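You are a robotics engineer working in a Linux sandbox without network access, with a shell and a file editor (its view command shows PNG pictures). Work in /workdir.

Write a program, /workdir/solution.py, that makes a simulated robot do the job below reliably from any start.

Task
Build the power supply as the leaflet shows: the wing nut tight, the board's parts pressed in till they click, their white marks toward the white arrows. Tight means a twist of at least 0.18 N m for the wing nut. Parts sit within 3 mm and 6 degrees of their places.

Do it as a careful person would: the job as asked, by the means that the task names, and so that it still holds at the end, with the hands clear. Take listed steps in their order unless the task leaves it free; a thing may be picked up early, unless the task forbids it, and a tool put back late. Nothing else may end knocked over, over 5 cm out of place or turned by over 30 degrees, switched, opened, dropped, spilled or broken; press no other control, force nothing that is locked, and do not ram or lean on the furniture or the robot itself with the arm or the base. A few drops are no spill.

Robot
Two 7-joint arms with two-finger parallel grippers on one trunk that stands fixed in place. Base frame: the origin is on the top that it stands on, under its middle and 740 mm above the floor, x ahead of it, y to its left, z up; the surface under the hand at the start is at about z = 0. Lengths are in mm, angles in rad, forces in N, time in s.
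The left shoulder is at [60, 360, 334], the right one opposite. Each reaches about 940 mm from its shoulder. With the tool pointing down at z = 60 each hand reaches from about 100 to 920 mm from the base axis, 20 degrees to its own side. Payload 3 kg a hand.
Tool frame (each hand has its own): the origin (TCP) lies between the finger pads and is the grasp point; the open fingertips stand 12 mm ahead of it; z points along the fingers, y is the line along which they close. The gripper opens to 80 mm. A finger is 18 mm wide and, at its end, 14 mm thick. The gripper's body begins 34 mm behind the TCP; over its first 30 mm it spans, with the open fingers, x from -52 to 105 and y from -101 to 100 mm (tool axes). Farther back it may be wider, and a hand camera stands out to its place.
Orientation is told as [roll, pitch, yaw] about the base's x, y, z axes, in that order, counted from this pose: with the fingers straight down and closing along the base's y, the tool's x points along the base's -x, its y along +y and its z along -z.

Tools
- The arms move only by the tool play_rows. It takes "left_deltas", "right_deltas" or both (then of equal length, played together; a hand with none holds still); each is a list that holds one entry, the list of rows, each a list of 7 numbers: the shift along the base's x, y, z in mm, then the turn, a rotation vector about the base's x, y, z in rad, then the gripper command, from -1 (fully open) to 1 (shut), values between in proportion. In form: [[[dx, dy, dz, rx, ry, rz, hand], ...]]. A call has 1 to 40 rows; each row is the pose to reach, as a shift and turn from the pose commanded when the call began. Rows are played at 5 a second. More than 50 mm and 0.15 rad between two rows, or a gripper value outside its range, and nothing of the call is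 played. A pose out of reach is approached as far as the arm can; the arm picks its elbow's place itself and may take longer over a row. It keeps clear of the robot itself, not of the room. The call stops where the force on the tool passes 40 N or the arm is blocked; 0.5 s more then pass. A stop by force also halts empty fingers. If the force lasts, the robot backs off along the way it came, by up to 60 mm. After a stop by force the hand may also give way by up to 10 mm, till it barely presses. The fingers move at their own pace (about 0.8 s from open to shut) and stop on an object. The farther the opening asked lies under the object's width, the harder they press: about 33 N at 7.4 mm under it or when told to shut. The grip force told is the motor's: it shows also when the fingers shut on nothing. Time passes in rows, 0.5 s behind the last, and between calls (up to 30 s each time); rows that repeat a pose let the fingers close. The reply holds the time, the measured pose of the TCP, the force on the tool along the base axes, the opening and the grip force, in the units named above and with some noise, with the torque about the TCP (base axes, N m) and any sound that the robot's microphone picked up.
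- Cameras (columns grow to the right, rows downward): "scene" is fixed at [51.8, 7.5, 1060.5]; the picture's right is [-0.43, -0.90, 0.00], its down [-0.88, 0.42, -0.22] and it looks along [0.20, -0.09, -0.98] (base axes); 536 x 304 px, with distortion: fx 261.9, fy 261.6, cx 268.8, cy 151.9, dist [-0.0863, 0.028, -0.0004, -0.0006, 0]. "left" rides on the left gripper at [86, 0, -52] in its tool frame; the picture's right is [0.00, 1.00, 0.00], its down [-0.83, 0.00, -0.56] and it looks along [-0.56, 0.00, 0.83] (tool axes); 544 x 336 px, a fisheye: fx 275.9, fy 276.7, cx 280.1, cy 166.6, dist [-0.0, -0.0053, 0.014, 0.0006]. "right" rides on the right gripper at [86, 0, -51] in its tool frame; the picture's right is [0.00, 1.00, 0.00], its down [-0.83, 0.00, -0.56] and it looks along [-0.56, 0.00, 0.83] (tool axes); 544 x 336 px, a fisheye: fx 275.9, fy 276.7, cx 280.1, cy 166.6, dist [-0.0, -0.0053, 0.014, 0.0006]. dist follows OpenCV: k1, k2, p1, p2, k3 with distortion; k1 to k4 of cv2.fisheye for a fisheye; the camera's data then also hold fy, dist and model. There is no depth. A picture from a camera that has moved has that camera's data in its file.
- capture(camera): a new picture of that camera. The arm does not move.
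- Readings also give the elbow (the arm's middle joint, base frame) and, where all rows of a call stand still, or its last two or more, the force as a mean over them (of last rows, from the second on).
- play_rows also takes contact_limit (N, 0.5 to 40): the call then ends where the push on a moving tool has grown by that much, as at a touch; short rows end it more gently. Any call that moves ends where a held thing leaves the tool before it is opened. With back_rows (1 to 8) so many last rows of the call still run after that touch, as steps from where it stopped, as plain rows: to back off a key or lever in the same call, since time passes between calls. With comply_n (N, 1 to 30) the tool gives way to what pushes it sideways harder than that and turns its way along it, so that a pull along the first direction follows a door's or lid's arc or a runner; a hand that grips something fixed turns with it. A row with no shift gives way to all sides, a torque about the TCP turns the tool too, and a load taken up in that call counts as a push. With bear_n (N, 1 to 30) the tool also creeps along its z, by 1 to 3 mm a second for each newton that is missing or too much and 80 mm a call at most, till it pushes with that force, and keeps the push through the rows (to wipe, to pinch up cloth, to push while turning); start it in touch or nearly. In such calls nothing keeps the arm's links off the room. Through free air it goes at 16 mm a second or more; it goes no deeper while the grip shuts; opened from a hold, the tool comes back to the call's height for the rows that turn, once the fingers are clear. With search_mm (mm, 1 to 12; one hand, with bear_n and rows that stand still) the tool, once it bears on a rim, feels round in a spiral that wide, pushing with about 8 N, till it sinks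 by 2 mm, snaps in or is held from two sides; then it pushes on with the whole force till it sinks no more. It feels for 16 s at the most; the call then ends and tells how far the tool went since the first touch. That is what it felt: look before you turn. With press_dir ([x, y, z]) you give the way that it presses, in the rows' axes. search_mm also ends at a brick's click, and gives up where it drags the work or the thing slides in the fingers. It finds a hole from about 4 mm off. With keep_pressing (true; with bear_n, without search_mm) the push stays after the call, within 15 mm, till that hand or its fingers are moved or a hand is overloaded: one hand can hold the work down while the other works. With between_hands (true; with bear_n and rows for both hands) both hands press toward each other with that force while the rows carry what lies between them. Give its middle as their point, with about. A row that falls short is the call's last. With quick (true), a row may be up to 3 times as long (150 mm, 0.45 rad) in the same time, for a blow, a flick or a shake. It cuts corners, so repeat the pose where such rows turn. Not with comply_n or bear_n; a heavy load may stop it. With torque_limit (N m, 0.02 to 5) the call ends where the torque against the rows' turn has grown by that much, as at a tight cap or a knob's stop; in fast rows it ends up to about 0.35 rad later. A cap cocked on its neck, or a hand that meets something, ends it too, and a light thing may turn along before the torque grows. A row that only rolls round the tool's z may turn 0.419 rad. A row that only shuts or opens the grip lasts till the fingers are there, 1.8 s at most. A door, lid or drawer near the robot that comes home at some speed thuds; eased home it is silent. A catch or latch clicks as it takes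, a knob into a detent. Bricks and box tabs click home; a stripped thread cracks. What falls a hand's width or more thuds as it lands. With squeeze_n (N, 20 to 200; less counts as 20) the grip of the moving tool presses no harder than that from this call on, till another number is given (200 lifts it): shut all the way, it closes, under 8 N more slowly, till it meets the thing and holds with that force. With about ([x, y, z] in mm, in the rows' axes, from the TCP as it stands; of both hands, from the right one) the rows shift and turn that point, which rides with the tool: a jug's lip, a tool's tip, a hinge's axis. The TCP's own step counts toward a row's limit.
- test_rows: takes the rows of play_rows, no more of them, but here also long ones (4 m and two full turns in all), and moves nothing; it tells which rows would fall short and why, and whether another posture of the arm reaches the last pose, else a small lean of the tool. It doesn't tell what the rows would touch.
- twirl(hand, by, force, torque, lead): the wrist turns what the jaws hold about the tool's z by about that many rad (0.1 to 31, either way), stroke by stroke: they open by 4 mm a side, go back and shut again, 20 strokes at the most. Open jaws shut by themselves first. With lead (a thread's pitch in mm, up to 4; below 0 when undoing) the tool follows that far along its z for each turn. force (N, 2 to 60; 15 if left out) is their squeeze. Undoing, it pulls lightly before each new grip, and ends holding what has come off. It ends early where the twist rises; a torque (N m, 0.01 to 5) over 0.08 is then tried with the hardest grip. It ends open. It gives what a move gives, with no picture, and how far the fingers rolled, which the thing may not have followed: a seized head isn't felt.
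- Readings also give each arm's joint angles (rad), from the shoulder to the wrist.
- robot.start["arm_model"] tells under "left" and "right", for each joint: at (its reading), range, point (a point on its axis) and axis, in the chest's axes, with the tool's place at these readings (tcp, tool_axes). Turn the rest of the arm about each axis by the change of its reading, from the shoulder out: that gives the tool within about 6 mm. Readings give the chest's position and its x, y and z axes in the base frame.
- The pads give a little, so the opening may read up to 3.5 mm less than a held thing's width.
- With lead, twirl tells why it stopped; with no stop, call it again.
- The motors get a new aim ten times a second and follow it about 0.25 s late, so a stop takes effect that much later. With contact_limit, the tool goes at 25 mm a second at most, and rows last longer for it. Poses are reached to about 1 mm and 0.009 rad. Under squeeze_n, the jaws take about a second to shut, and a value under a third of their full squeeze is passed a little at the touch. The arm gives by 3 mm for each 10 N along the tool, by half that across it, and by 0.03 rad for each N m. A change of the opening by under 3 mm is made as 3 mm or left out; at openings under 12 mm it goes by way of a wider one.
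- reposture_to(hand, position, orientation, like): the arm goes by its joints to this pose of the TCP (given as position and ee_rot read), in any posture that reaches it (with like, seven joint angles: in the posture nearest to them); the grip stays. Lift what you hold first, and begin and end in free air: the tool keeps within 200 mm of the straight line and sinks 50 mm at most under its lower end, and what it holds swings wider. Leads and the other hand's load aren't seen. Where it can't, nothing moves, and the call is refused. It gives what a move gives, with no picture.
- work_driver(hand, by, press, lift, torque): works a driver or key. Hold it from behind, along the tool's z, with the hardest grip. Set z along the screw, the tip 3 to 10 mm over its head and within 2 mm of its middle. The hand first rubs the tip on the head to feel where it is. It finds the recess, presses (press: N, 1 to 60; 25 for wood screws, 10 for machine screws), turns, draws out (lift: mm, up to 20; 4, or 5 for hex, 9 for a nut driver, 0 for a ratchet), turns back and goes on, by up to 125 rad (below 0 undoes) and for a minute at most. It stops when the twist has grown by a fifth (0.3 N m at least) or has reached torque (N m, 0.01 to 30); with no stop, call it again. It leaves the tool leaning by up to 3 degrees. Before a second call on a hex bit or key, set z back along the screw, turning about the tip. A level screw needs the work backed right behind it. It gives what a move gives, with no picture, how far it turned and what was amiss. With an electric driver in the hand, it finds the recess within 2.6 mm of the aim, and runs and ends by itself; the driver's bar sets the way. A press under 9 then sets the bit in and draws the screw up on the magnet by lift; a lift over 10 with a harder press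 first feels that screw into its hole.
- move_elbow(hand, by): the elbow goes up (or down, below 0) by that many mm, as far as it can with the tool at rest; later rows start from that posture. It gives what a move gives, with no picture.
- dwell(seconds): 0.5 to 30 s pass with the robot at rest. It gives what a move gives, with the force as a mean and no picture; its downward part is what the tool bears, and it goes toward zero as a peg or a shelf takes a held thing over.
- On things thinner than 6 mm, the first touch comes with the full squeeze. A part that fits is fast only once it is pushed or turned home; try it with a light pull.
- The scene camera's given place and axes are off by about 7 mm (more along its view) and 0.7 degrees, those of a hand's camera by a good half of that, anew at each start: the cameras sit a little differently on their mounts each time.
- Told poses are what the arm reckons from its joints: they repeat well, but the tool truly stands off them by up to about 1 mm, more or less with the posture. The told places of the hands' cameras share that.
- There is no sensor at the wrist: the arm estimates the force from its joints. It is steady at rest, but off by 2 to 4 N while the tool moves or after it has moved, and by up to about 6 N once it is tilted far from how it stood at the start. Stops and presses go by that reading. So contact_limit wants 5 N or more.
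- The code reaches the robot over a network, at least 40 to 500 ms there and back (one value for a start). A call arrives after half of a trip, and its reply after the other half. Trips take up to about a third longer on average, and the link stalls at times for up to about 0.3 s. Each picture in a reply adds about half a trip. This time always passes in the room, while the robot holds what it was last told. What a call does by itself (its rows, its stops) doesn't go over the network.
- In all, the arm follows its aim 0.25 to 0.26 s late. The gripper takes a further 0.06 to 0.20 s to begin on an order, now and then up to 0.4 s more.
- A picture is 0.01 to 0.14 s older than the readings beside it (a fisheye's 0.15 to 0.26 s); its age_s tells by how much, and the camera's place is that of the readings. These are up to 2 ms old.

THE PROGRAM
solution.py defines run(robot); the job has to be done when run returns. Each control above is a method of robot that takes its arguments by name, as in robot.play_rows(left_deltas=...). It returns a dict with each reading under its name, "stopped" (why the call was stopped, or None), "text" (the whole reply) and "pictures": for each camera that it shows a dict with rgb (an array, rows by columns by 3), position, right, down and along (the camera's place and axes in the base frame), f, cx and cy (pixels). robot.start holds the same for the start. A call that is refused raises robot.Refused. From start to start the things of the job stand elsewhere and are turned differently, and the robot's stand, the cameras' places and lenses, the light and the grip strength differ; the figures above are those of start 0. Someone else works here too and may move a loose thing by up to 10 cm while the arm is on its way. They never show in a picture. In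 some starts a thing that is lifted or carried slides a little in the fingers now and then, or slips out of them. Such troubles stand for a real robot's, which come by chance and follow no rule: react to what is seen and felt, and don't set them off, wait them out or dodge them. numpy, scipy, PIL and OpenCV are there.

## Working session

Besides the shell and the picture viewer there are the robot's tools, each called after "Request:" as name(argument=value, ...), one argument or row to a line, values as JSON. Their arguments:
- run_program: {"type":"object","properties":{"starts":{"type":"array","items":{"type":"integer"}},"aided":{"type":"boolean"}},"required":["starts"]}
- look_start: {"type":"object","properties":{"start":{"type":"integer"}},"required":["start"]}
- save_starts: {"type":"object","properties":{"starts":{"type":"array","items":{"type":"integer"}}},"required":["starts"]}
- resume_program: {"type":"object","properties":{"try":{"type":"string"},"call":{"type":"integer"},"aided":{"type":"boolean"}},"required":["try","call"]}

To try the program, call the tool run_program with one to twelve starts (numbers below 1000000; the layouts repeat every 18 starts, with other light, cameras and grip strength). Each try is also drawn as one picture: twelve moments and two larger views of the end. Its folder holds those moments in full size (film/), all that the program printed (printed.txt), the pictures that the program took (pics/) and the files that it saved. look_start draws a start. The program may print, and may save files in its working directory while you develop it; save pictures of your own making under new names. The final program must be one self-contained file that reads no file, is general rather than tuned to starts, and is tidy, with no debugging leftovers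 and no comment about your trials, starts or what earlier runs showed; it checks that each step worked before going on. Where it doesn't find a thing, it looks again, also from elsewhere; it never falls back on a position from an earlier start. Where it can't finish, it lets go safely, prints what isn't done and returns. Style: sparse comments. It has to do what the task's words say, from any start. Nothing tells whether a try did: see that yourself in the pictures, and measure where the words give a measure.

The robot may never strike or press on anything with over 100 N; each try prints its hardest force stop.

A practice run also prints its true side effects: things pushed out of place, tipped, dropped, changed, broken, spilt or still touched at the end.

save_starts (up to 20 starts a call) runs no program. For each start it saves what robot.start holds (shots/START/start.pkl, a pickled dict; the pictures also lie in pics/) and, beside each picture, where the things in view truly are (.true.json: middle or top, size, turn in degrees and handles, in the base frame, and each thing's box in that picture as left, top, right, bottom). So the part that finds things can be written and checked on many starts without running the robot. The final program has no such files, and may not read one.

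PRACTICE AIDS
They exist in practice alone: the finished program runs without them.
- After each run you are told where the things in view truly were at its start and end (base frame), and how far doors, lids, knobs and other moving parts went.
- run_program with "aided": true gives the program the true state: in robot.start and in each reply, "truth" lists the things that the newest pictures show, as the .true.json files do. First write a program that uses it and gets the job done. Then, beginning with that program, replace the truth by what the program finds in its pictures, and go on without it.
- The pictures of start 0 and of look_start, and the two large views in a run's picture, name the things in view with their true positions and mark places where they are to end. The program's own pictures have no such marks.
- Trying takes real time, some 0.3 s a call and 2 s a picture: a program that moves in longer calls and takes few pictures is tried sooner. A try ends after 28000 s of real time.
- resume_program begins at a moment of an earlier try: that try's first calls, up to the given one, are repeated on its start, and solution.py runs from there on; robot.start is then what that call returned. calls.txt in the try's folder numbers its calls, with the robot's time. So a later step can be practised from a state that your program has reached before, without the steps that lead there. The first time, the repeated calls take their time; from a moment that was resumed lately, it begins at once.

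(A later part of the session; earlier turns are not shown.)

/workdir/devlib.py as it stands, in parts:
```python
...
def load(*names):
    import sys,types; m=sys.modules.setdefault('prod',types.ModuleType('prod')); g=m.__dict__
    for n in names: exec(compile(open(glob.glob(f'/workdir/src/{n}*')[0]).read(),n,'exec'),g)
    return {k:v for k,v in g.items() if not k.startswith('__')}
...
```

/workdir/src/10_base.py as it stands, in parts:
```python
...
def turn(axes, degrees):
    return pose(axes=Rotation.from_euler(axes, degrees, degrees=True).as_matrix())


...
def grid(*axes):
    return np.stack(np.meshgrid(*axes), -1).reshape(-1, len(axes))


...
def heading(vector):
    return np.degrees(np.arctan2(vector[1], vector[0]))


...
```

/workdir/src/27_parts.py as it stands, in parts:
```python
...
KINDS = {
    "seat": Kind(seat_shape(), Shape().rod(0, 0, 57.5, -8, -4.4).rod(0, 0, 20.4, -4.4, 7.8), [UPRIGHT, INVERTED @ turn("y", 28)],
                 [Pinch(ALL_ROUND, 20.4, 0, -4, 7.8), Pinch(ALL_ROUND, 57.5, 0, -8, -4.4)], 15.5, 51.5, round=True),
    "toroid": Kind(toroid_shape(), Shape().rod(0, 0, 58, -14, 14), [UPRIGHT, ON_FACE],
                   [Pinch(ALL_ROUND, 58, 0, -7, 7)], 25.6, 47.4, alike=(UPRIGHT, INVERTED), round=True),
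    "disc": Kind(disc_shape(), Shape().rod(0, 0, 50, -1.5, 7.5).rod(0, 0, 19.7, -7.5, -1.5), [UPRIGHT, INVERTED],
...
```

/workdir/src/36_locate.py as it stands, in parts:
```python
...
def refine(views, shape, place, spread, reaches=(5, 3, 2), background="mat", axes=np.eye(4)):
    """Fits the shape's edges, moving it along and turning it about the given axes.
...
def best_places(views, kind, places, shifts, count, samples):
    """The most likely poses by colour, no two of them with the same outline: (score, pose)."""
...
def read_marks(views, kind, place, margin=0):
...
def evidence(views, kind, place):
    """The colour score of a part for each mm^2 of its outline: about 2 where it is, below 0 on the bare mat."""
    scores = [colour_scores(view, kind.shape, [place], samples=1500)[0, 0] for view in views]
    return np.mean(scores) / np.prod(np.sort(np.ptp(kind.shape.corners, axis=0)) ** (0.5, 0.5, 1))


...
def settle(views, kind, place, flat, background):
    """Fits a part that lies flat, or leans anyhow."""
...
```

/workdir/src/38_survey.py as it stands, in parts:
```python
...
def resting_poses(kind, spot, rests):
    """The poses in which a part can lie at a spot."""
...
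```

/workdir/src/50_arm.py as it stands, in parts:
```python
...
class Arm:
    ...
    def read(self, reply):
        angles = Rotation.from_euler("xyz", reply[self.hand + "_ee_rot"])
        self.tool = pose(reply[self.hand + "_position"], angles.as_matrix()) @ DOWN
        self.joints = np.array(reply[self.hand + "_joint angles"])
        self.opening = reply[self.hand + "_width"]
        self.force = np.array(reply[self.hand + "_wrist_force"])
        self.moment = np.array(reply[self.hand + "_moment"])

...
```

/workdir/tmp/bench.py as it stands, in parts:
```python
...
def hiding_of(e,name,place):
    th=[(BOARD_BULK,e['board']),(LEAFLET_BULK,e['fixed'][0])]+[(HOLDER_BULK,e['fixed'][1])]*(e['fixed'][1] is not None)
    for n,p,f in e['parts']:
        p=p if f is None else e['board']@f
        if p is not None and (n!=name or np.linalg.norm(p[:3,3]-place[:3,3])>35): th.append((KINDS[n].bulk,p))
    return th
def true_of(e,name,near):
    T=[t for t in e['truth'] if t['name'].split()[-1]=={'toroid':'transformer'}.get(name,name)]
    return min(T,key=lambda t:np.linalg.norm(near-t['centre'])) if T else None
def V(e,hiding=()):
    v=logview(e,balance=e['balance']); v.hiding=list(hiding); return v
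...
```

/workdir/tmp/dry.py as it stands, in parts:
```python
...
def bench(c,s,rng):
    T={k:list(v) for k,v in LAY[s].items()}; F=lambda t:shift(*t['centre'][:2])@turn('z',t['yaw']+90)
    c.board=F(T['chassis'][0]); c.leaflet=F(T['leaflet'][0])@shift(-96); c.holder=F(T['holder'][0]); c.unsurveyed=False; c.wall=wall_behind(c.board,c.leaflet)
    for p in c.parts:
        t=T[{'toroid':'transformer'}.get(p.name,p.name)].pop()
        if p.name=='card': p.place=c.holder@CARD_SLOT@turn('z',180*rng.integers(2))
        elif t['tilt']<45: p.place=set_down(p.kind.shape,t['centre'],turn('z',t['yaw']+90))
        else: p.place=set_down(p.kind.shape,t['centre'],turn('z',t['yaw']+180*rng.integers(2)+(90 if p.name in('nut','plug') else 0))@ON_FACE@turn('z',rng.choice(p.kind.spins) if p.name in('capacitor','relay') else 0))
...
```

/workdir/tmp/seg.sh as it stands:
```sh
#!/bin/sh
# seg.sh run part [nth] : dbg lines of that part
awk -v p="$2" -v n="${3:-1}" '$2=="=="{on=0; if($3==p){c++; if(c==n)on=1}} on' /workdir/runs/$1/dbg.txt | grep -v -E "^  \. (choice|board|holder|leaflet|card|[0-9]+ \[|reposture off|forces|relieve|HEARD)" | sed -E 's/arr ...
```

```bash
cd /workdir && cat src/10_base.py src/30_view.py src/32_search.py
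```

```text
"""Builds the power supply with two arms, guided by the hand cameras. Lengths are in mm."""
from contextlib import suppress
from dataclasses import dataclass, field
from functools import cache, cached_property

import cv2
import numpy as np
from scipy import ndimage
from scipy.optimize import least_squares, linear_sum_assignment
from scipy.spatial.transform import Rotation

HANDS = ("left", "right")
UP = np.array([0.0, 0.0, 1.0])


class Failure(Exception):
    """The job cannot be finished."""


class Trouble(Exception):
    """A step did not work."""


class Lost(Trouble):
    """A part is not where it was thought to be."""


class Refusal(Trouble):
    """The robot did not take a call."""


# ---------------------------------------------------------------- poses (4 x 4 matrices)

def pose(position=(0, 0, 0), axes=np.eye(3)):
    result = np.eye(4)
    result[:3, :3], result[:3, 3] = axes, position
    return result


def shift(x=0.0, y=0.0, z=0.0):
    return pose((x, y, z))


def turn(axes, degrees):
    return pose(axes=Rotation.from_euler(axes, degrees, degrees=True).as_matrix())


def twist(six):
    return pose(six[:3], Rotation.from_rotvec(six[3:6]).as_matrix())


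def inverse(frame):
    return pose(-frame[:3, :3].T @ frame[:3, 3], frame[:3, :3].T)


def carry(frame, points):
    return np.asarray(points) @ frame[:3, :3].T + frame[:3, 3]


def unit(vectors):
    return vectors / (np.linalg.norm(vectors, axis=-1, keepdims=True) + 1e-12)


def grid(*axes):
    return np.stack(np.meshgrid(*axes), -1).reshape(-1, len(axes))


def gap(first, second):
    """Distance in mm and angle in degrees between two poses."""
    step = inverse(first) @ second
    return np.linalg.norm(step[:3, 3]), np.degrees(Rotation.from_matrix(step[:3, :3]).magnitude())


def heading(vector):
    return np.degrees(np.arctan2(vector[1], vector[0]))


def lean(frame):
    return np.degrees(np.arccos(np.clip(frame[2, 2], -1, 1)))


DOWN = turn("y", 180)


# ---------------------------------------------------------------- pictures and fitting

class View:
    """A hand camera's picture. `tool` is the hand's pose, `mount` the camera's pose on the hand."""

    def __init__(self, picture, hand, tool, mount, opening, balance=1.0):
        self.rgb = (picture["rgb"] * balance).astype(np.float32)
        self.glaring = picture["rgb"] > 248
        self.focal = np.array([picture["f"], picture["fy"]])
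        self.centre = np.array([picture["cx"], picture["cy"]])
        self.bend = np.r_[np.asarray(picture["dist"])[::-1], 1.0]
        self.hand, self.tool, self.mount, self.opening = hand, tool, mount, opening
        self.hiding, self.behind = [], []

    @property
    def camera(self):
        return self.tool @ self.mount

    def coarse(self, values):
        """A picture of what `values` gives for every other pixel."""
        height, width = self.rgb.shape[:2]
        found = values(grid(np.arange(1, width, 2.0), np.arange(1, height, 2.0)))
        return found.reshape(height // 2, -1).astype(np.uint8).repeat(2, 0).repeat(2, 1)

    def free_pixels(self, obstacles):
        """True inside the picture's rim, where none of the obstacles shows."""
        free = self.coarse(lambda pixels: self.inside(pixels) & np.isinf(cast(obstacles, self.rays(pixels))[0]))
        return cv2.erode(free, np.ones((5, 5)))

    @cached_property
    def odds(self):
        """The paints' odds against what is known to lie behind, blank at the rim and where the own hand shows."""
        odds = paint_odds(self)
        if self.behind:
            things = [(shape, inverse(self.camera) @ place) for shape, place in self.behind]
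            known = self.coarse(lambda pixels: cast(things, self.rays(pixels))[1])
            odds = odds - np.max([np.maximum(odds[paint], 0) * cv2.dilate(np.uint8(known == paint), np.ones((3, 3)))
                                  for paint in np.unique(known)], 0)
        return odds * self.free_pixels(self.obstacles()[:3])

    def project(self, points):
        across = np.hypot(points[..., 0], points[..., 1]) + 1e-9
        angle = np.minimum(np.arctan2(across, points[..., 2]), 1.5)
        scale = angle * np.polyval(self.bend, angle ** 2) / across
        return points[..., :2] * scale[..., None] * self.focal + self.centre

    def rays(self, pixels):
        flat = (pixels - self.centre) / self.focal
        bent = angle = np.linalg.norm(flat, axis=-1) + 1e-9
        for _ in range(6):
            angle = bent / np.polyval(self.bend, angle ** 2)
        return np.concatenate([flat * (np.sin(angle) / bent)[..., None], np.cos(angle)[..., None]], -1)

    def pixels(self, points):
        return self.project(carry(inverse(self.camera), points))

    def inside(self, pixels, border=3):
        size = np.array(self.rgb.shape[1::-1])
        within = np.all((pixels > border) & (pixels < size - 1 - border), -1)
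        return within & (np.linalg.norm(pixels - self.centre, axis=-1) < 1.05 * self.focal[0])

    def obstacles(self):
        """The own hand and other known things in the way, in the camera's frame."""
        own = hand_shapes(self.opening, inverse(self.mount), PAD_SEEN)[:2] + [(PALM_SEEN, inverse(self.mount))]
        return own + [(shape, inverse(self.camera) @ place) for shape, place in self.hiding]


def sample(image, pixels):
    flat = pixels.reshape(len(pixels), -1, 2).astype(np.float32)
    values = cv2.remap(image, flat[..., 0], flat[..., 1], cv2.INTER_CUBIC, borderMode=cv2.BORDER_REPLICATE)
    return values.reshape(pixels.shape[:-1] + image.shape[2:])


class Edges:
    """The edge pieces of a shape that a view should show, with the contrast found across each."""

    STEP = 0.5

    def __init__(self, view, shape, place, reach, background):
        ends = carry(place, shape.ends)
        middle = ends.mean(1)
        facing = np.einsum("nfk,nk->nf", shape.faces @ place[:3, :3].T, unit(middle)) < 0
        pixels = view.project(ends)
        along = pixels[:, 1] - pixels[:, 0]
        length = np.linalg.norm(along, axis=1)
        shown = np.where(shape.smooth, facing[:, 0] != facing[:, 1], facing.any(1))
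        index = np.flatnonzero(shown & (length > 1) & view.inside(view.project(middle), reach + 2))
        spot, across = view.project(middle[index]), unit(along[index]) @ [[0, 1], [-1, 0]]
        probes = view.rays(spot + np.array([0, -0.9, 0.9])[:, None, None] * across).reshape(-1, 3)
        found = cast([(shape, place)] + view.obstacles(), probes, background)
        depth, paint, normal, owner = (a.reshape((3, len(index)) + a.shape[1:]) for a in found)
        distance = np.linalg.norm(middle[index], axis=1)
        hidden = (depth[0] < distance - 0.7) | ((owner > 0) & (depth < distance)).any(0)
        same = paint[1] == paint[2]
        crease = np.sum(normal[1] * normal[2], 1) < 0.85
        keep = ~hidden & (~same | crease) & (owner[1:] == 0).any(0)
        self.view, self.index = view, index[keep]
        self.points = shape.ends[self.index].mean(1)
        self.spot, self.across, self.outline = spot[keep], across[keep], ~same[keep]
        self.weight = np.minimum(length[self.index] / 6, 1) * np.where(self.outline, 1, 0.5)
        self.offsets = np.arange(-reach, reach + 0.1, self.STEP)
        self.contrast = np.zeros((0, len(self.offsets)))
        if len(self.index):
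            self.measure(along[self.index], paint[1, keep], paint[2, keep])

    def measure(self, along, before, after):
        steps = np.r_[self.offsets[0] - np.array([2, 1]) * self.STEP, self.offsets,
                      self.offsets[-1] + np.array([1, 2]) * self.STEP]
        grid = (self.spot[:, None, None] + self.across[:, None, None] * steps[:, None, None]
                + along[:, None, None] * np.linspace(-0.4, 0.4, 5)[:, None])
        profile = sample(self.view.rgb, grid).mean(2)
        slope = (profile[:, 4:] - profile[:, :-4] + profile[:, 3:-1] - profile[:, 1:-3]) / (6 * self.STEP)
        expected = COLOURS[after] - COLOURS[before]
        signed = (np.linalg.norm(expected, axis=1) > 85) & ~SHADE_UNKNOWN[before] & ~SHADE_UNKNOWN[after]
        size = np.linalg.norm(slope, axis=2)
        matching = np.maximum(np.einsum("nsk,nk->ns", slope, unit(expected)), 0.25 * size)
        self.contrast = np.where(signed[:, None], matching, size)
        self.clear = self.contrast / (self.contrast + 2.5 + 0.05 * profile[:, 2:-2].mean(2))

    def expected(self, place):
        return np.sum((self.view.project(carry(place, self.points)) - self.spot) * self.across, 1)

    def strength(self, offsets):
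        """How clearly the edges show, for rows of offsets."""
        cells = np.clip((offsets - self.offsets[0]) / self.STEP + 0.5, 0, len(self.offsets) - 1).astype(int)
        return self.clear[np.arange(len(self.index)), cells] ** 2 @ self.weight

    def nearest(self, expected, width):
        """Offset and trust of the best peak of contrast near each expected offset."""
        left, middle, right = self.contrast[:, :-2], self.contrast[:, 1:-1], self.contrast[:, 2:]
        peaks = self.offsets[1:-1] + self.STEP * np.clip(
            0.5 * (right - left) / np.maximum(2 * middle - left - right, 1e-6), -1, 1)
        merit = self.clear[:, 1:-1] ** 2 * ((middle >= left) & (middle > right))
        merit = merit * np.exp(-0.5 * ((peaks - expected[:, None]) / width) ** 2)
        rows, best = np.arange(len(peaks)), merit.argmax(1)
        return peaks[rows, best], merit[rows, best]


def fit_edges(views, shape, locate, spread, reaches=(6, 3, 2), background="mat"):
    """Finds the numbers for which locate(numbers, view), the shape's pose in each camera, suits the pictures.

    The numbers start at zero and are expected within `spread`. Also gives the share of edges that were found.
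    """
    spread = np.asarray(spread, float)
    numbers, share = np.zeros(len(spread)), 0.0
    for reach in reaches:
        sets = [Edges(view, shape, locate(numbers, view), reach + 1, background) for view in views]
        sets = [edges for edges in sets if len(edges.index)]
        if not sets:
            return numbers, 0.0

        def offsets(values):
            return [edges.expected(locate(values, edges.view)) for edges in sets]

        origin, base = numbers / spread, np.concatenate(offsets(numbers))
        slopes = np.array([np.concatenate(offsets(numbers + step * 1e-3)) - base
                           for step in np.diag(spread)]).T * 1e3
        cuts = np.cumsum([len(edges.index) for edges in sets])[:-1]
        weight = np.concatenate([edges.weight for edges in sets])

        def merits(trials):
            moved = np.split(base + (trials - origin) @ slopes.T, cuts, 1)
            return sum(edges.strength(at) for edges, at in zip(sets, moved)) - PRIOR * np.sum(trials ** 2, 1)

        def converge(scaled, first_width):
            for width in np.geomspace(first_width, max(0.25 * reach, 0.6), 6):
                now = base + slopes @ (scaled - origin)
                found, trust = np.hstack([edges.nearest(at, width) for edges, at in zip(sets, np.split(now, cuts))])
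                weighted = slopes.T * (trust * weight / (0.7 * width) ** 2)
                scaled = scaled + np.linalg.solve(weighted @ slopes + np.eye(len(spread)), weighted @ (found - now) - scaled)
            return scaled, trust

        fits = [converge(origin, 0.7 * reach)]
        if reach == reaches[0]:
            trials = origin + SCATTER[:, :len(spread)]
            for scale in (0.5, 0.25):
                trials = np.resize(trials[np.argsort(-merits(trials))[:12]], trials.shape) + scale * SCATTER[:, :len(spread)]
            fits.append(converge(trials[merits(trials).argmax()], 1.2))
        scaled, trust = max(fits, key=lambda fit: merits(fit[0][None]))
        numbers = scaled * spread
        outline = weight * np.concatenate([edges.outline for edges in sets])
        share = np.sum(np.minimum(trust / 0.3, 1) * outline) / (np.sum(outline) + 3)
    return numbers, share


PRIOR, SCATTER = 0.4, np.random.default_rng(0).normal(size=(500, 10))


def log_colour(rgb):
    """Brightness and two hue coordinates."""
    red, green, blue = np.moveaxis(np.log(rgb + 6.0), -1, 0)
    return (red + green + blue) / 3, red - green, blue - green


def odds_table():
    """For each paint and colour, the log of how much better that paint explains it than the surroundings do."""
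    rgb = (np.indices((LEVELS,) * 3).reshape(3, -1).T * 16 / (LEVELS - 1)) ** 2
    shade, warm, cool = log_colour(rgb)
    noise = 2 * np.sum(1 / (rgb + 6.0) ** 2, -1)
    chances = np.zeros((len(PAINTS), len(rgb)))
    for row, (name, (colour, hue_spread, shade_spread)) in zip(chances, PAINTS.items()):
        gloss = 0 if name in ("mat", "hole", "other") else 1
        for sheen, share in ((0, 0.55), (22, 0.22), (55, 0.12), (110, 0.06), (200, 0.05)):
            lit = np.multiply(colour, 1 + sheen / 28) if name in METALS else np.add(colour, gloss * sheen)
            usual = log_colour(np.minimum(lit, 255))
            share *= 0.2 if sheen > 100 and name not in METALS else 1
            variance = (hue_spread / (1 + gloss * sheen / 150)) ** 2 + noise
            misfit = ((warm - usual[1]) ** 2 + (cool - usual[2]) ** 2) / variance + ((shade - usual[0]) / shade_spread) ** 2
            row += share * np.exp(-0.5 * misfit) / (variance * shade_spread)
    stray = 0.1 * chances[PAINT["other"]] + 0.02
    odds = np.log((chances + stray) / (0.7 * chances[PAINT["mat"]] + 0.3 * chances.mean(0) + stray))
    odds[PAINT["other"]] = 0
    return np.clip(odds, -3, 3).astype(np.float32).reshape(-1, LEVELS, LEVELS, LEVELS)


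LEVELS = 65
ODDS = odds_table()


def lighting(rgb):
    """How bright the light is at each pixel, judged by the mat around it; 1 is usual."""
    small = cv2.resize(rgb, None, fx=0.25, fy=0.25, interpolation=cv2.INTER_AREA)
    mat = COLOURS[PAINT["mat"]]
    light = small.sum(2) / mat.sum()
    hues = np.dstack(log_colour(small)[1:]) - np.dstack(log_colour(light[..., None] * mat)[1:])
    weight = np.exp(-0.5 * np.sum((hues / 0.08) ** 2, 2)) * np.minimum(light / 0.3, 1) ** 2
    near, far = (cv2.GaussianBlur(np.dstack([weight * light, weight]), (0, 0), blur) for blur in (8, 30))
    total = near + 0.2 * far + 0.003
    return cv2.resize(total[..., 0] / total[..., 1], rgb.shape[1::-1])


def paint_odds(view):
    rgb = cv2.GaussianBlur(view.rgb, (0, 0), 0.6) / lighting(view.rgb)[..., None]
    rgb = np.where(view.glaring, 255, np.minimum(rgb, 255))
    red, green, blue = np.moveaxis(np.rint(np.sqrt(rgb) * (LEVELS - 1) / 16).astype(int), -1, 0)
    return ODDS[:, red, green, blue]


def pixels_over(view, shape, place, samples):
    """A grid of about that many pixels over the shape and a little beyond, and its pitch."""
    outline = view.pixels(carry(place, shape.corners))
    margin = 0.08 * np.ptp(outline, axis=0).min()
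    low, high = outline.min(0) - margin, outline.max(0) + margin
    step = max(np.sqrt(np.prod(high - low) / samples), 0.8)
    return grid(*(np.arange(first + step / 2, last, step) for first, last in zip(low, high))), step


def colour_scores(view, shape, places, shifts=np.zeros((1, 3)), samples=900):
    """How well the picture's colours suit the shape at each place, for each shift of it; in mm^2 of evidence.

    Its main paint counts only as far as it stands out from what lies around it, such as a shadow."""
    odds, to_camera = view.odds, inverse(view.camera)
    scores = np.zeros((len(places), len(shifts)))
    for row, place in zip(scores, places):
        seen, (pixels, step) = to_camera @ place, pixels_over(view, shape, place, samples)
        rays = view.rays(pixels)
        depth, paint, _ = shape.cast(seen, rays)
        hidden = cast(view.obstacles(), rays)[0]
        shown, around = depth < hidden, np.isinf(depth) & np.isinf(hidden)
        if shown.any():
            areas = (depth[shown] * step / view.focal[0]) ** 2
            totals = np.bincount(paint[shown], areas)
            moves = view.pixels(place[:3, 3] + shifts) - view.project(seen[:3, 3])
            columns, rows = np.moveaxis(np.rint(pixels + moves[:, None]).astype(int), -1, 0)
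            found = odds[np.where(shown, paint, totals.argmax()),
                         np.clip(rows, 0, odds.shape[1] - 1), np.clip(columns, 0, odds.shape[2] - 1)]
            row[:] = found[:, shown] @ areas - totals.max() * np.maximum(found[:, around], 0).sum(1) / (around.sum() + 1)
    return scores


def pattern_misfits(view, shape, places):
    """How badly the shape's paints suit the picture at places that share one outline, with light and shade fitted; in mm^2."""
    pixels, step = pixels_over(view, shape, places[0], 2500)
    pixels = pixels[view.inside(pixels)]
    rays = view.rays(pixels)
    depth, paint, normal = map(np.array, zip(*(shape.cast(inverse(view.camera) @ place, rays) for place in places)))
    shown = np.all(depth < cast(view.obstacles(), rays)[0], 0)
    if shown.sum() < 20:
        return np.zeros(len(places))
    paint = paint[:, shown]
    excess = np.log(np.maximum(sample(view.rgb, pixels[shown]), 0) + 6) - np.log(COLOURS[paint] + 6)
    light = np.dstack([paint == PAINT["white"], paint == PAINT["steel"], paint == PAINT["black"], np.ones(paint.shape), normal[:, shown]])
    trust = np.ones(paint.shape)
    for _ in range(3):
        weighted = light.transpose(0, 2, 1) * trust[:, None]
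        gains = np.linalg.solve(weighted @ light + np.diag([1, 1, 20, 0.1, 10, 10, 10]), weighted @ excess.mean(2, keepdims=True))
        gains[:, 0] = np.maximum(gains[:, 0], gains[:, 2] - DIMMEST)
        trust = 1 / (1 + SHARP * np.mean((excess - light @ gains) ** 2, 2))
    return -np.log(trust) @ (depth[0, shown] * step / view.focal[0]) ** 2


DIMMEST, SHARP = 1.5, 4
```

```bash
cd /workdir && cat tmp/i2.py; cat tmp/dry.py; grep -H "inspect" runs/029_start*/dbg.txt | awk '{ if ($5==1 || $7<0.8) print }' | cut -c1-200
```

```text
exec(open('tmp/bench.py').read())
import time, multiprocessing as mp
I=pickle.load(open('tmp/insp.pkl','rb')); cnt={}; J=[]
for x in I:
    s,i,n,p,t,es=x
    if t is None or np.linalg.norm(p[:3,3]-t['centre'])>30 or n=='card': continue
    key=(s,n,tuple(np.round(t['centre'],-1)),t['tilt']//20); cnt[key]=cnt.get(key,0)+1
    if cnt[key]<=(2 if n=='sink' else 1): J.append(x)
def err(n,P,t):
    d=np.linalg.norm(P[:3,3]-t['centre']); tl=lean(P)
    dt=abs(tl-t['tilt']) if n not in('sink','toroid') else min(abs(tl-t['tilt']),abs(180-tl-t['tilt']))
    if n=='fuse': dt=0
    if t['tilt']>60 and t['tilt']<120: dy=(heading(P[:,2])-t['yaw']+45)%90-45
    elif n in('seat','toroid','disc'): dy=0
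    else: per=360 if n=='knob' else 180; dy=(heading(P[:,0])-t['yaw']-90+per/2)%per-per/2
    return d,dt,dy
def one(x):
    s,i,n,p,t,es=x; Vs=[V(e,hiding_of(e,n,p)) for e in es]; t0=time.process_time(); k=KINDS[n]
    P,sh=locate(Vs,k,p[:3,3],9)
    if sh<.6: P,sh=max((P,sh),locate(Vs,k,p[:3,3],27),key=lambda f:f[1])
    return s,i,n,sh,evidence(Vs,k,P),err(n,P,t),time.process_time()-t0,t['tilt'],P
if __name__=='__main__':
    names=sys.argv[1].split(',') if len(sys.argv)>1 and sys.argv[1]!='all' else KINDS
    with mp.Pool(2) as pool: R=pool.map(one,[x for x in J if x[2] in names],1)
    pickle.dump(R,open('tmp/i2.pkl','wb'))
    for n in names:
        r=[x for x in R if x[2]==n]
        if not r: continue
        bad=[x for x in r if x[5][0]>3 or x[5][1]>8 or abs(x[5][2])>6]
        print(n,len(r),'share',np.percentile([x[3] for x in r],[0,25,50]),'ev',np.percentile([x[4] for x in r],[0,50]),'t',np.mean([x[6] for x in r]).round(1),'bad',len(bad))
        for x in bad: print('    ',x[0],x[1],round(x[3],2),np.round(x[5],1),x[7])
"""kinematic dry run of the install loop with perfect vision"""
import sys,time; sys.path.insert(0,'/workdir')
import devlib
from devlib import *
globals().update(load('70','75','80'))
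import prod
S=pickle.load(open('shots/0/start.pkl','rb')); LAY=pickle.load(open('tmp/layouts.pkl','rb'))
def bench(c,s,rng):
    T={k:list(v) for k,v in LAY[s].items()}; F=lambda t:shift(*t['centre'][:2])@turn('z',t['yaw']+90)
    c.board=F(T['chassis'][0]); c.leaflet=F(T['leaflet'][0])@shift(-96); c.holder=F(T['holder'][0]); c.unsurveyed=False; c.wall=wall_behind(c.board,c.leaflet)
    for p in c.parts:
        t=T[{'toroid':'transformer'}.get(p.name,p.name)].pop()
        if p.name=='card': p.place=c.holder@CARD_SLOT@turn('z',180*rng.integers(2))
        elif t['tilt']<45: p.place=set_down(p.kind.shape,t['centre'],turn('z',t['yaw']+90))
        else: p.place=set_down(p.kind.shape,t['centre'],turn('z',t['yaw']+180*rng.integers(2)+(90 if p.name in('nut','plug') else 0))@ON_FACE@turn('z',rng.choice(p.kind.spins) if p.name in('capacitor','relay') else 0))
class R: start=S
class V: hiding=[]
class Dry(Assembly):
    calls=0; notes=[]
    def reposture(s,arm,j,target=None,splits=1):
        arm.joints=j; arm.tool=arm.aim=arm.tool_at(j) if target is None else target; s.calls+=1; return True
    def play(s,arm,targets,opening=None,**o):
        if opening is not None: arm.asked=opening; arm.opening=opening or 20
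        for t in targets:
            q,g,_=arm.solve(t,arm.joints)
            if not g[0]: s.notes.append('short:'+sys._getframe(2).f_code.co_name+str(sys._getframe(2).f_lineno)); arm.aim=arm.tool; return
            arm.joints=q[0]; arm.tool=t
        arm.aim=targets[-1]; s.calls+=1
    def look(s,arm): return V()
    def inspect(s,part):
        v,arm=s.close_views(part,part.place); s.notes.append(f'v{arm.hand[0]}{len(v)}'); return arm
    def sight(s,*a): pass
    def verify(s,*a): pass
    def check_load(s,arm): arm.load.doubtful=False; return V()
    def close_in(s,arm,part,place,grasp,*a):
        HB=hand_balls(40); k=min((segment_distance(carry(place@grasp.tool,HB[:,:3]),a.shoulder*(1,1,0),a.shoulder)-HB[:,3]).min() for a in s.arms)
        if k<106: s.notes.append(f'K{k:.0f}')
        s.move(arm,place@grasp.tool); grasp=grasp.squared or grasp; arm.opening=grasp.width; return inverse(grasp.tool)
    def press(s,arm,goal):
        f=-arm.load.held[0,0]
        if f<arm.load.part.kind.mark_seen: s.notes.append(f'hid{f:.1f}')
        s.move(arm,goal(0)); return True
    thread=screw=press
    def search(s,part): raise Trouble('search')
verbose=len(sys.argv)>3
for s in eval(sys.argv[1]):
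    c=Dry(R); bench(c,s%18,np.random.default_rng(s)); out=[]
    def dbg(*a):
        if verbose: print(*a)
        if a[0]=='plan': c.notes.append(a[1][5:8]+a[2][0].upper()+(str(a[3][3]) if len(a[3])>3 else ''))
        if a[0] in('TROUBLE','no route'): c.notes.append(str(a[-1])[:20] if a[0]=='TROUBLE' else 'noroute')
        if a[0]=='drag': c.notes.append(f'drag{a[1][0]}{a[2][:2].round()}{a[3]:.0f}/{a[4]:.0f}')
        if a[0]=='lay': c.notes.append(f'lay{a[2]}')
    prod.debug=dbg; prod.MOST_STEPS=6
    for a in c.arms: c.reposture(a,a.parking(np.zeros(3)))
    for part in c.parts:
        if len(sys.argv)<3 or sys.argv[2]=='all' or part.name in sys.argv[2]:
            t=time.time(); c.notes=[]; c.calls=0
            try: c.persist(lambda: c.advance(part), lambda: part.fitted is not None)
            except Failure as e: c.notes.append('FAILED')
            for a in c.arms: a.load=None
            if len(c.notes)>2 or time.time()-t>25 or len(sys.argv)>2: out.append(f"{part.name[:4]} {' '.join(c.notes)} {time.time()-t:.0f}s")
        part.place=None; part.fitted=shift(*SOCKETS[part.socket],part.kind.seated)
    print(s,' | '.join(out),flush=True)
runs/029_start19/dbg.txt:  . inspect disc 2 0.19 -0.79 [424.81 263.63  22.22] 60.57 (array([60.81,  8.63, 14.22]), 47.0, 0)
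runs/029_start19/dbg.txt:  . inspect nut 2 0.79 0.61 [606.99 293.04   7.05] 90.0 (array([-0.01,  1.04,  0.05]), 82.0, 90)
runs/029_start26/dbg.txt:  . inspect disc 2 0.94 -0.21 [439.51 280.01   7.46] 0.09 (array([-0.49,  0.01, -0.54]), 83.0, 0)
runs/029_start26/dbg.txt:  . inspect capacitor 1 0.72 0.28 [ 179.92 -279.38   12.24] 90.14 (array([ 6.92,  1.62, -0.76]), 105.0, 90)
runs/029_start26/dbg.txt:  . inspect capacitor 1 0.74 1.64 [ 171.79 -281.55   12.24] 90.41 (array([-1.21, -0.55, -0.76]), 105.0, 90)
runs/029_start26/dbg.txt:  . inspect capacitor 1 0.77 1.84 [ 179.15 -279.68   12.26] 90.54 (array([ 0.15, -0.68, -0.74]), 20.0, 90)
runs/029_start26/dbg.txt:  . inspect capacitor 1 0.82 1.62 [ 179.74 -266.4    14.51] 90.34 (array([0.74, 3.6 , 1.51]), 20.0, 90)
runs/029_start26/dbg.txt:  . inspect capacitor 1 0.69 0.26 [  74.45 -200.51   12.27] 90.05 (array([ 1.45, -4.51, -0.73]), 125.0, 90)
runs/029_start26/dbg.txt:  . inspect capacitor 1 0.75 1.36 [  72.03 -196.39   12.21] 90.34 (array([-0.97, -0.39, -0.79]), 125.0, 90)
runs/029_start27/dbg.txt:  . inspect nut 1 0.72 1.61 [236.18 271.63   6.84] 89.93 (array([ 0.18, -0.37, -0.16]), -85.0, 90)
runs/029_start27/dbg.txt:  . inspect nut 2 0.76 0.73 [297.02  11.82   7.  ] 89.5 (array([ 0.02, -0.18,  0.  ]), 2.0, 90)
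runs/029_start27/dbg.txt:  . inspect sink 2 0.33 -2.53 [ 223.62 -504.39   22.04] 36.82 (array([ -8.38, -34.39,  11.04]), -147.0, 90)
runs/029_start27/dbg.txt:  . inspect knob 1 0.9 1.92 [ 182.42 -260.74    9.65] 0.04 (array([ 0.42,  0.26, -0.35]), 102.0, 0)
runs/029_start32/dbg.txt:  . inspect seat 1 0.91 2.45 [ 62.88 186.63   8.03] 0.26 (array([ 0.88, -1.37,  0.03]), 59.0, 0)
runs/029_start32/dbg.txt:  . inspect card 1 0.86 3.99 [ 198.63 -306.68   33.55] 0.27 (array([ 0.63,  1.32, -1.45]), -78.0, 2)
```

```bash
cd /workdir && cat tmp/bench.py; cat tmp/idx.py; cat show.py; tmp/seg.sh 029_start26 capacitor 1 200 | grep -v "reposture off\|choice" | head -60
```

```text
import sys; sys.path.insert(0,'/workdir')
from devlib import *
import prod; prod.debug=lambda *a:None
def hiding_of(e,name,place):
    th=[(BOARD_BULK,e['board']),(LEAFLET_BULK,e['fixed'][0])]+[(HOLDER_BULK,e['fixed'][1])]*(e['fixed'][1] is not None)
    for n,p,f in e['parts']:
        p=p if f is None else e['board']@f
        if p is not None and (n!=name or np.linalg.norm(p[:3,3]-place[:3,3])>35): th.append((KINDS[n].bulk,p))
    return th
def true_of(e,name,near):
    T=[t for t in e['truth'] if t['name'].split()[-1]=={'toroid':'transformer'}.get(name,name)]
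    return min(T,key=lambda t:np.linalg.norm(near-t['centre'])) if T else None
def V(e,hiding=()):
    v=logview(e,balance=e['balance']); v.hiding=list(hiding); return v
def picks(pat):
    for d in sorted(glob.glob(f'runs/{pat}*')):
        L=pickle.load(open(d+'/log.pkl','rb'))
        for i,e in enumerate(L[:-3]):
            if e['tag'].startswith('pick') and L[i-1]['tag'].startswith('inspect'):
                name=e['tag'].split()[1]; seq=[x for x in L[i:i+3] if x['tag']==e['tag'] and not any(x['load'])]
                place=min([p for n,p,f in e['parts'] if n==name and p is not None],key=lambda p:np.linalg.norm(p[:3,3]-e['tool'][:3,3]))
                t=true_of(e,name,place[:3,3])
                if t is None or np.linalg.norm(place[:3,3]-t['centre'])>5: continue
                yield d.split('start')[1],i,name,place,t,seq,[x for x in L[i-2:i] if x['tag'].startswith('inspect')]
def upright_held(pats=('027','018')):
    for d in sum([sorted(glob.glob(f'runs/{p}*')) for p in pats],[]):
        L=pickle.load(open(d+'/log.pkl','rb'))
        for i,e in enumerate(L):
            l=e['load'][HANDS.index(e['hand'])]
            if l and l[0] in('knob','capacitor') and e['tag'][0] in 'fp' and L[i-1]['tag'][:3]!='fit':
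                P=e['tool']@l[1]; t=true_of(e,l[0],P[:3,3])
                if t and t['tilt']<8 and lean(P)<10:
                    yield d[-9:].replace('_start','/'),i,e,l[0],P@turn('z',t['yaw']+90-heading(P[:,0])),t
import pickle,sys
L=pickle.load(open(f'runs/{sys.argv[1]}/log.pkl','rb'))
I=[str(i) for i,e in enumerate(L) if sys.argv[2] in e['tag']]
print(','.join(eval('I['+sys.argv[3]+']')))
import sys; sys.path.insert(0,'/workdir')
from devlib import *
def crop(e,size=300,span=75,draw=True):
    v=logview(e,balance=e['balance']); hi=HANDS.index(e['hand']); name=e['tag'].split()[-1]; P=None
    for k in (hi,1-hi):
        if P is None and e['load'][k]: name=e['load'][k][0]; P=(v.tool if k==hi else e['tools'][k][0])@e['load'][k][1]
    if P is None:
        C=[p if p is not None else e['board']@f for n,p,f in e['parts'] if n==name and (p is not None or f is not None)]
        axis=lambda P:-unit(carry(inverse(v.camera),P[:3,3]))[2]
        P=min(C,key=axis) if C else v.tool
    S=inverse(v.camera)@P
    box=grid(*[[-span/2,span/2]]*2,[0])@S[:3,:3]
    return overlay(v,KINDS[name].shape,S,pad=0,box=box,size=size,draw=draw,gain=1.2)
if __name__=='__main__':
    L=pickle.load(open(f'runs/{sys.argv[1]}/log.pkl','rb')); pat=sys.argv[2].split(',')
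    span=float(sys.argv[3]) if len(sys.argv)>3 else 75
    I=[i for i,e in enumerate(L) if any(p in e['tag'] or p==str(i) for p in pat)]
    if span==0: mont([cv2.rotate(L[i]['pic']['rgb'][...,::-1],cv2.ROTATE_180) for i in I],'tmp/a.png',2 if len(I)<9 else 3,1 if len(I)<9 else .75,labels=[f"{i} {L[i]['tag']}" for i in I])
    else: mont([crop(L[i],280,span) for i in I],'tmp/a.png',4,labels=[f"{i} {L[i]['tag']} {L[i]['hand'][0]}" for i in I])
== capacitor 1160 1508.4
locate [(0.8, 0.7, 90), (0.5, 0.3, 90), (0.3, 0.3, 0), (0.4, 0.5, 92), (0.7, 0.7, 114), (0.6, 0.6, 124), (0.7, 0.7, 101), (0.6, 0.5, 78)]
inspect capacitor 1 0.7 0.2 [179.9 -279.3 12.2] 90.1 (([6.9, 1.6, -0.7]), 105.0, 90)
plan plan_moving left (1, 180, -130, -7) [1.1 11.9 7. ] 3.3 73.6
close_in 26 0.6 0.3 [0.5 -1.0 0.2 -0.4 -0.4 0.0] (([5.7, 1.5, -0.8 ]), 105.0, 90)
close_in 0 0.5 0.0 [-0.2 -2.2 0.0 -2.7 -2.0 -0.1 ] (([5.1, 1.2, -2.1]), 105.0, 90)
close_in None 0.0 0.0 [-0.2 -2.2 0.0 -2.7 -2.0 -0.1 ] (([5.1, 1.2, -2.1]), 105.0, 90)
TROUBLE it has gone
locate [(1.2, 0.7, 90), (0.2, 0.2, 90), (0.3, 0.3, 0), (1.0, 0.7, 93), (0.6, 0.5, 119), (0.7, 0.6, 100), (0.6, 0.5, 140), (0.5, 0.4, 63)]
inspect capacitor 1 0.7 1.6 [171.7 -281.5 12.2] 90.4 (([-1.2, -0.5, -0.7]), 105.0, 90)
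drag left [-13.3 48.1 0. ] 28.0 30.0
locate [(0.3, 0.3, 90), (0.2, 0.3, 89), (0.0, 0.2, 0), (0.3, 0.3, 78), (0.2, 0.2, 80), (0.2, 0.3, 114), (0.1, 0.3, 69), (0.0, 0.3, 103)]
locate [(1.3, 0.7, 91), (1.3, 0.7, 91), (0.1, 0.2, 0), (1.1, 0.7, 91), (0.5, 0.5, 98), (1.0, 0.7, 91), (0.4, 0.4, 133), (0.3, 0.3, 135)]
inspect capacitor 1 0.7 1.8 [179.1 -279.6 12.2] 90.5 (([0.1, -0.6, -0.7]), 20.0, 90)
drag left [-18.1 46.5 0. ] 28.0 30.0
locate [(0.6, 0.4, 90), (0.3, 0.3, 90), (0.2, 0.2, 0), (1.1, 0.8, 90), (0.6, 0.5, 63), (0.4, 0.4, 128), (0.7, 0.6, 138), (0.4, 0.3, 104)]
inspect capacitor 1 0.8 1.6 [179.7 -266.4 14.5] 90.3 (([0.7, 3.6 , 1.5]), 20.0, 90)
plan plan_moving right (1, 180, 20) [-0.5 -6.4 0. ] 0.4 59.6
close_in 26 0.6 1.3 [-0. 0.2 -3.2 0.8 0.4 0.0] (([1.8, 0.5 , 1.3]), 20.0, 90)
close_in 0 0.7 1.0 [-0.1 0.3 -3.2 0.9 0.8 0.3 ] (([1.6, 0.4, 1.2]), 20.0, 90)
close_in None 0.7 -0.7 [-1.2 3.1 -3.1 1.1 1.0 0.2] (([-0.6, -0.4, -0.3]), 20.0, 90)
grip 46.1 46.6 [-1.7 0.1 1.8 0.0 -0.0 0.1] 36.6
load 46.1 0.7 0.8 [0.0 0.0 0.5] 1.3 [0.4 -0.0 0.3] 26.5 (([-0.2, -0.5, -0.5 ]), 20.0, 90)
lay [0.3 0.9 -0. ] 0
locate [(1.3, 0.8, 90), (0.9, 0.5, 89)]
inspect capacitor 2 0.8 1.6 [460.3 -500.0 12.2] 90.4 (([0.3, -0.0, -0.7]), -135.0, 90)
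plan plan_handover right (0, 75, -90) [-0.6 -2.4 -17. ] 0.0 37
close_in 26 0.7 2.0 [-0.2 0.1 -0.3 0.3 0.2 0.5 ] (([0.2, 0.3, -0.7]), -135.0, 90)
close_in 0 0.7 1.3 [-0.4 -0.4 -0.6 1.1 -0.0 0.8] (([0.1, 0.7, -0.2 ]), -135.0, 90)
close_in None 0.5 0.7 [-0.4 -0.3 -0.3 -0.8 -0.1 0.8] (([0.3, 0.4, -0.2]), -135.0, 90)
grip 23.5 24 [0.0 -0.6 -0.5 0.0 1.8 -0.5 ] 37.0
load 23.5 0.7 0.7 [-0.0 0.2 -0.3] 1.1 [0.0 0.2 -0.4] 1.2 (([0.5, 0.3, 1.1]), -134.0, 90)
handover 2.4 (0, 405, 0) [-0. -0. 10.] 0.0 [324.1 -13.3 161.2]
refused right [1.1 0.4 -1.2 2.6 1. 0.5 -0.2] [0.7 -0.1 -0.6 2.8 0.8 -0.1 -1.0] [-1.2 -0.1 -0.0 2.0 -0. 1.2 0. ] [76.4]
refused right [0.7 -0.1 -0.6 2.8 0.8 -0.1 -1.0] [0.7 0.0 -0.1 2.5 1.3 0.9 -1.7] [-1.2 -0.1 -0.0 2.0 -0. 1.2 0. ] [74.0]
load 23.5 0.6 0.6 [0.1 0.0 0.9] 1.2 [3.0 0.2 -0.6] 1.4 (([0.8, 1.8, 1.4]), -53.0, 55)
close_in 26 0.7 1.3 [-0.5 0.0 -3.5 -2. 1.1 -4.7] (([-1.0, -0.7, -0.2]), -53.0, 55)
close_in 0 0.7 1.4 [-1.0 -0.4 -1.9 -1.5 1.0 -5.1] (([-0.4, -0.0, 1.1]), -53.0, 55)
close_in None 0.7 1.5 [-1.4 -0.7 -1.2 -1.4 0.9 -5.2] (([-0.2, 0.1, 1.9]), -53.0, 55)
grip 24.2 24 [0.8 0.2 -0.3 -0.2 -0.1 -0.1] 37.4
marks [0. -0. -0.3]
spin True -0.7 -0.5 -83.1
load 24.2 0.7 0.7 [-0.1 0.5 0.0] 0.9 [-0.1 0.5 -0.0] 0.7 (([0.2, 0.1, 1.8]), -53.0, 55)
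refused left [0.3 0.0 0.5 2.6 0.6 0.3 1.0] [0.7 -0.0 0.3 2.8 -0.1 -0.2 1.2] [-1.2 -0.1 -0.0 2.0 -0. 1.2 0. ] [109.6]
refused left [0.4 -0.0 0.5 2.8 -0.1 -0.2 1.3] [0.8 0.0 0.0 2.7 0.0 0.3 1.6] [-1.2 -0.1 -0.0 2.0 -0. 1.2 0. ] [34.0]
spin True -0.6 -0.2 -90.4
load 24.2 0.7 0.7 [-0.1 -0.0 0.1] 1.1 [-0.3 -0.0 0.3 ] 1.1 (([-1.1, -0.6, 1.3 ]), -89.0, 0)
spin True -0.6 0.0 -90.9
load 24.2 0.8 0.8 [-0.1 0. 0.0] 0.0 [-0.2 0.0 0.2 ] 0.0 (([-0.6, -0.7 , 1. ]), -89.0, 2)
touch 9.3 [0.5 -0.1] [-1.7 -3.7 -2. ] ['hardest press of base, trunk or arm so far: 43 N', 'stops so far: 3', "stopped in row 5 (left hand): the force on the tool changed by as much as was asked; the 
search 0.4 [1.0 0.2] [-1.2 -2.5 -0.4] ['the left tool went since the first touch: [-0.3, 0.3, -8.8]', 'heard: snap', 'hardest press of base, trunk or arm so far: 43 N', 'stops so far: 3']
press 0.3 [1.0 0.1] [-8.1 5.8 30.5] 24.2 ['hardest press of base, trunk or arm so far: 43 N', 'stops so far: 3']
astray None 8.6 0.0 [0.7 0.2 0.0 2.6 -0.0 0.1 1.7]
fitted 0.6 0.3 1.2 [-0.2 -0.0 0.2 -1.1 0.5 0.4] (([0.0, -0.6, 0.0]), -89.0, 0)
```

```bash
cd /workdir && python - <<'E'
import pickle,numpy as np
np.set_printoptions(precision=1,suppress=True,linewidth=170)
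L=pickle.load(open('runs/029_start26/log.pkl','rb'))
for i,e in enumerate(L):
    if 'inspect cap' in e['tag']: print(i,e['hand'],[p[:3,3] for n,p,f in e['parts'] if n=='capacitor' and p is not None],(e['tool']@e['mount'])[:3,3],(e['tool']@e['mount'])[:3,2])
E
python show.py 029_start26 $(python tmp/idx.py 029_start26 "inspect cap" :12) 110
```

```text
144 right [array([ 170.8, -282.7,   12.5]), array([  70. , -197.5,   12.2])] [ 356.6 -179.8  165.5] [-0.7 -0.4 -0.6]
148 right [array([ 179.9, -279.4,   12.2]), array([  70. , -197.5,   12.2])] [273.3 -88.6 165.4] [-0.3 -0.7 -0.6]
149 right [array([ 163.8, -252.6,   12.2]), array([  70. , -197.5,   12.2])] [255.4 -60.5 165.7] [-0.3 -0.7 -0.6]
150 right [array([ 168.2, -251.7,   12.3]), array([  70. , -197.5,   12.2])] [239.6 -51.3 165.1] [-0.3 -0.8 -0.6]
155 right [array([ 459.7, -500.4,   12.3]), array([  70. , -197.5,   12.2])] [ 518.9 -563.8  137.4] [-0.4  0.4 -0.8]
156 right [array([ 459.7, -500.4,   12.3]), array([  70. , -197.5,   12.2])] [ 498.9 -423.5  136.9] [-0.2 -0.5 -0.8]
169 right [array([  70. , -197.5,   12.2])] [222.5 -49.3 165. ] [-0.6 -0.6 -0.6]
173 right [array([  74.5, -200.5,   12.3])] [199.2 -28.3 165.8] [-0.5 -0.7 -0.6]
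178 right [array([ 420. , -479.9,   12.2])] [ 423.3 -393.4  136.6] [-0.  -0.6 -0.8]
179 right [array([ 420. , -479.9,   12.2])] [ 337.6 -506.7  137.3] [ 0.5  0.2 -0.8]
```

View /workdir/tmp/a.png

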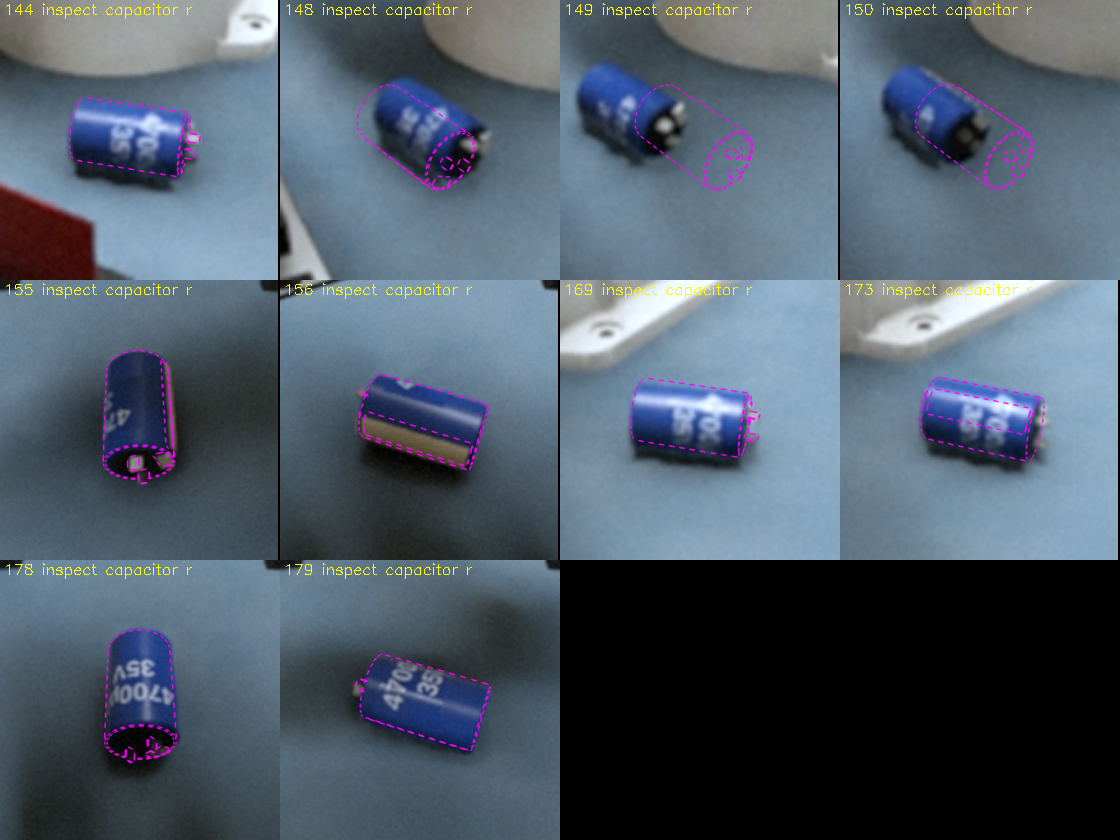

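```bash
cd /workdir && cat > tmp/c1.py <<'E'
exec(open('tmp/bench.py').read())
L=pickle.load(open('runs/029_start26/log.pkl','rb')); k=KINDS['capacitor']
for i in (144,169,150):
    e=L[i]; p=[p for n,p,f in e['parts'] if n=='capacitor' and p is not None][0]; t=true_of(e,'capacitor',p[:3,3])
    Vs=[V(e,hiding_of(e,'capacitor',p))]; steps=np.linspace(-9,9,14); shifts=grid(steps,steps,[0])
    print(i,'prior',p[:3,3]-t['centre'],evidence(Vs,k,p))
    for _,P in best_places(Vs,k,resting_poses(k,p[:3,3],k.rests[:1]),shifts,2,250):
        print(' start',P[:3,3]-t['centre'],round(heading(P[:,2])),evidence(Vs,k,P))
        Q,s=settle(Vs,k,P,True,'mat'); print('  settle',Q[:3,3]-t['centre'],round(heading(Q[:,2])),s,evidence(Vs,k,Q))
        P=read_marks(Vs,k,P); print('  marks',P[:3,3]-t['centre'],round(heading(P[:,2])),evidence(Vs,k,P))
        for R in ((7,5,3),(4,3,2),(3,2)):
            Q,s=refine(Vs,k.shape,P,(2,2,.5,.15,.005,.15),R,'mat',turn('z',heading(P[:,2]))); print('  ',R,Q[:3,3]-t['centre'],round(heading(Q[:,2])),s,evidence(Vs,k,Q))
E
OMP_NUM_THREADS=1 python tmp/c1.py
```

```text
144 prior [-2.21 -1.73 -0.5 ] 1.402385645153138
 start [-0.14 -6.58 -0.5 ] -75 1.5661709983549181
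  settle [ 6.92  1.62 -0.76] 105 0.7182199405078412 0.28200505018346145
  marks [-0.14 -6.58 -0.5 ] -75 1.505025987984991
   (7, 5, 3) [ 7.64 -3.36 -1.15] -75 0.7463652867395667 0.3861224430537743
   (4, 3, 2) [-0.49 -6.47 -0.53] -76 0.5821440018212568 1.552400604782525
   (3, 2) [-0.49 -6.48 -0.53] -76 0.582721304647963 1.5554355378287636
 start [ 1.25 -6.58 -0.84] -105 1.1182960278805794
  settle [ 3.23 -5.7  -1.02] -104 0.37331713947980527 1.035434952231595
  marks [ 1.25 -6.58 -0.84] -105 1.1237048709039015
   (7, 5, 3) [ 1.41 -6.37 -0.98] -101 0.45804392768791485 1.163501268938189
   (4, 3, 2) [ 0.95 -6.61 -0.92] -102 0.39022779758354054 1.1378311613491365
   (3, 2) [ 0.77 -6.68 -0.9 ] -103 0.38188861478321756 1.1320951084036794
169 prior [-2.97 -1.48 -0.84] 0.743271657779332
 start [ 1.87 -4.94 -0.5 ] -60 1.046740433918696
  settle [ 1.45 -4.51 -0.73] -55 0.6938096869799727 0.2635233257427064
  marks [ 1.87 -4.94 -0.5 ] -60 0.27073681765297153
   (7, 5, 3) [ 1.66 -4.32 -0.53] -55 0.7139316969996167 0.26923193040515625
   (4, 3, 2) [ 1.65 -4.3  -0.53] -55 0.6836954383136165 0.2551548494832722
   (3, 2) [ 1.67 -4.3  -0.53] -55 0.6778840390598183 0.25966114014549296
 start [ 6.03 -3.55 -0.84] -90 0.5100179331616881
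  settle [ 6.77 -2.76 -0.75] -79 0.39749207787938157 0.4241516610304321
  marks [ 6.03 -3.55 -0.84] -90 0.4777759774581958
   (7, 5, 3) [ 6.18 -3.06 -0.93] -79 0.4511250198401393 0.5025271453688349
   (4, 3, 2) [ 7.05 -2.74 -0.96] -79 0.36822434429398654 0.4296568581963723
   (3, 2) [ 6.75 -3.03 -0.95] -79 0.3730224436164666 0.4488870102261563
150 prior [-10.76  18.27  -0.74] -0.9550477664450325
 start [-3.14  9.27 -0.5 ] 105 0.6954937047167765
  settle [ 3.07  3.99 -0.3 ] 100 0.4586809067101538 1.0177189327214557
  marks [-3.14  9.27 -0.5 ] 105 0.714860942228365
   (7, 5, 3) [ 2.49  6.88 -0.37] 101 0.5281373525362733 0.8647744537270663
   (4, 3, 2) [-1.21  8.57 -0.48] 105 0.33117668792120475 0.9121155136204467
   (3, 2) [-1.39  9.01 -0.52] 105 0.3223428773065531 0.8382604254205348
 start [-1.76 10.65 -0.5 ] 75 -0.23047397586764348
  settle [ 0.31 11.97 -0.75] 74 0.3588112295949263 -0.17115162267593018
  marks [-1.76 10.65 -0.5 ] 75 -0.15468780083731348
   (7, 5, 3) [ 0.09 11.91 -0.71] 75 0.4116520566435338 -0.20450683777452616
   (4, 3, 2) [ 0.02 11.52 -0.69] 75 0.34713549607568683 -0.17142786488722164
   (3, 2) [ 0.11 12.11 -0.72] 75 0.3488438781422101 -0.2014125788022563
```

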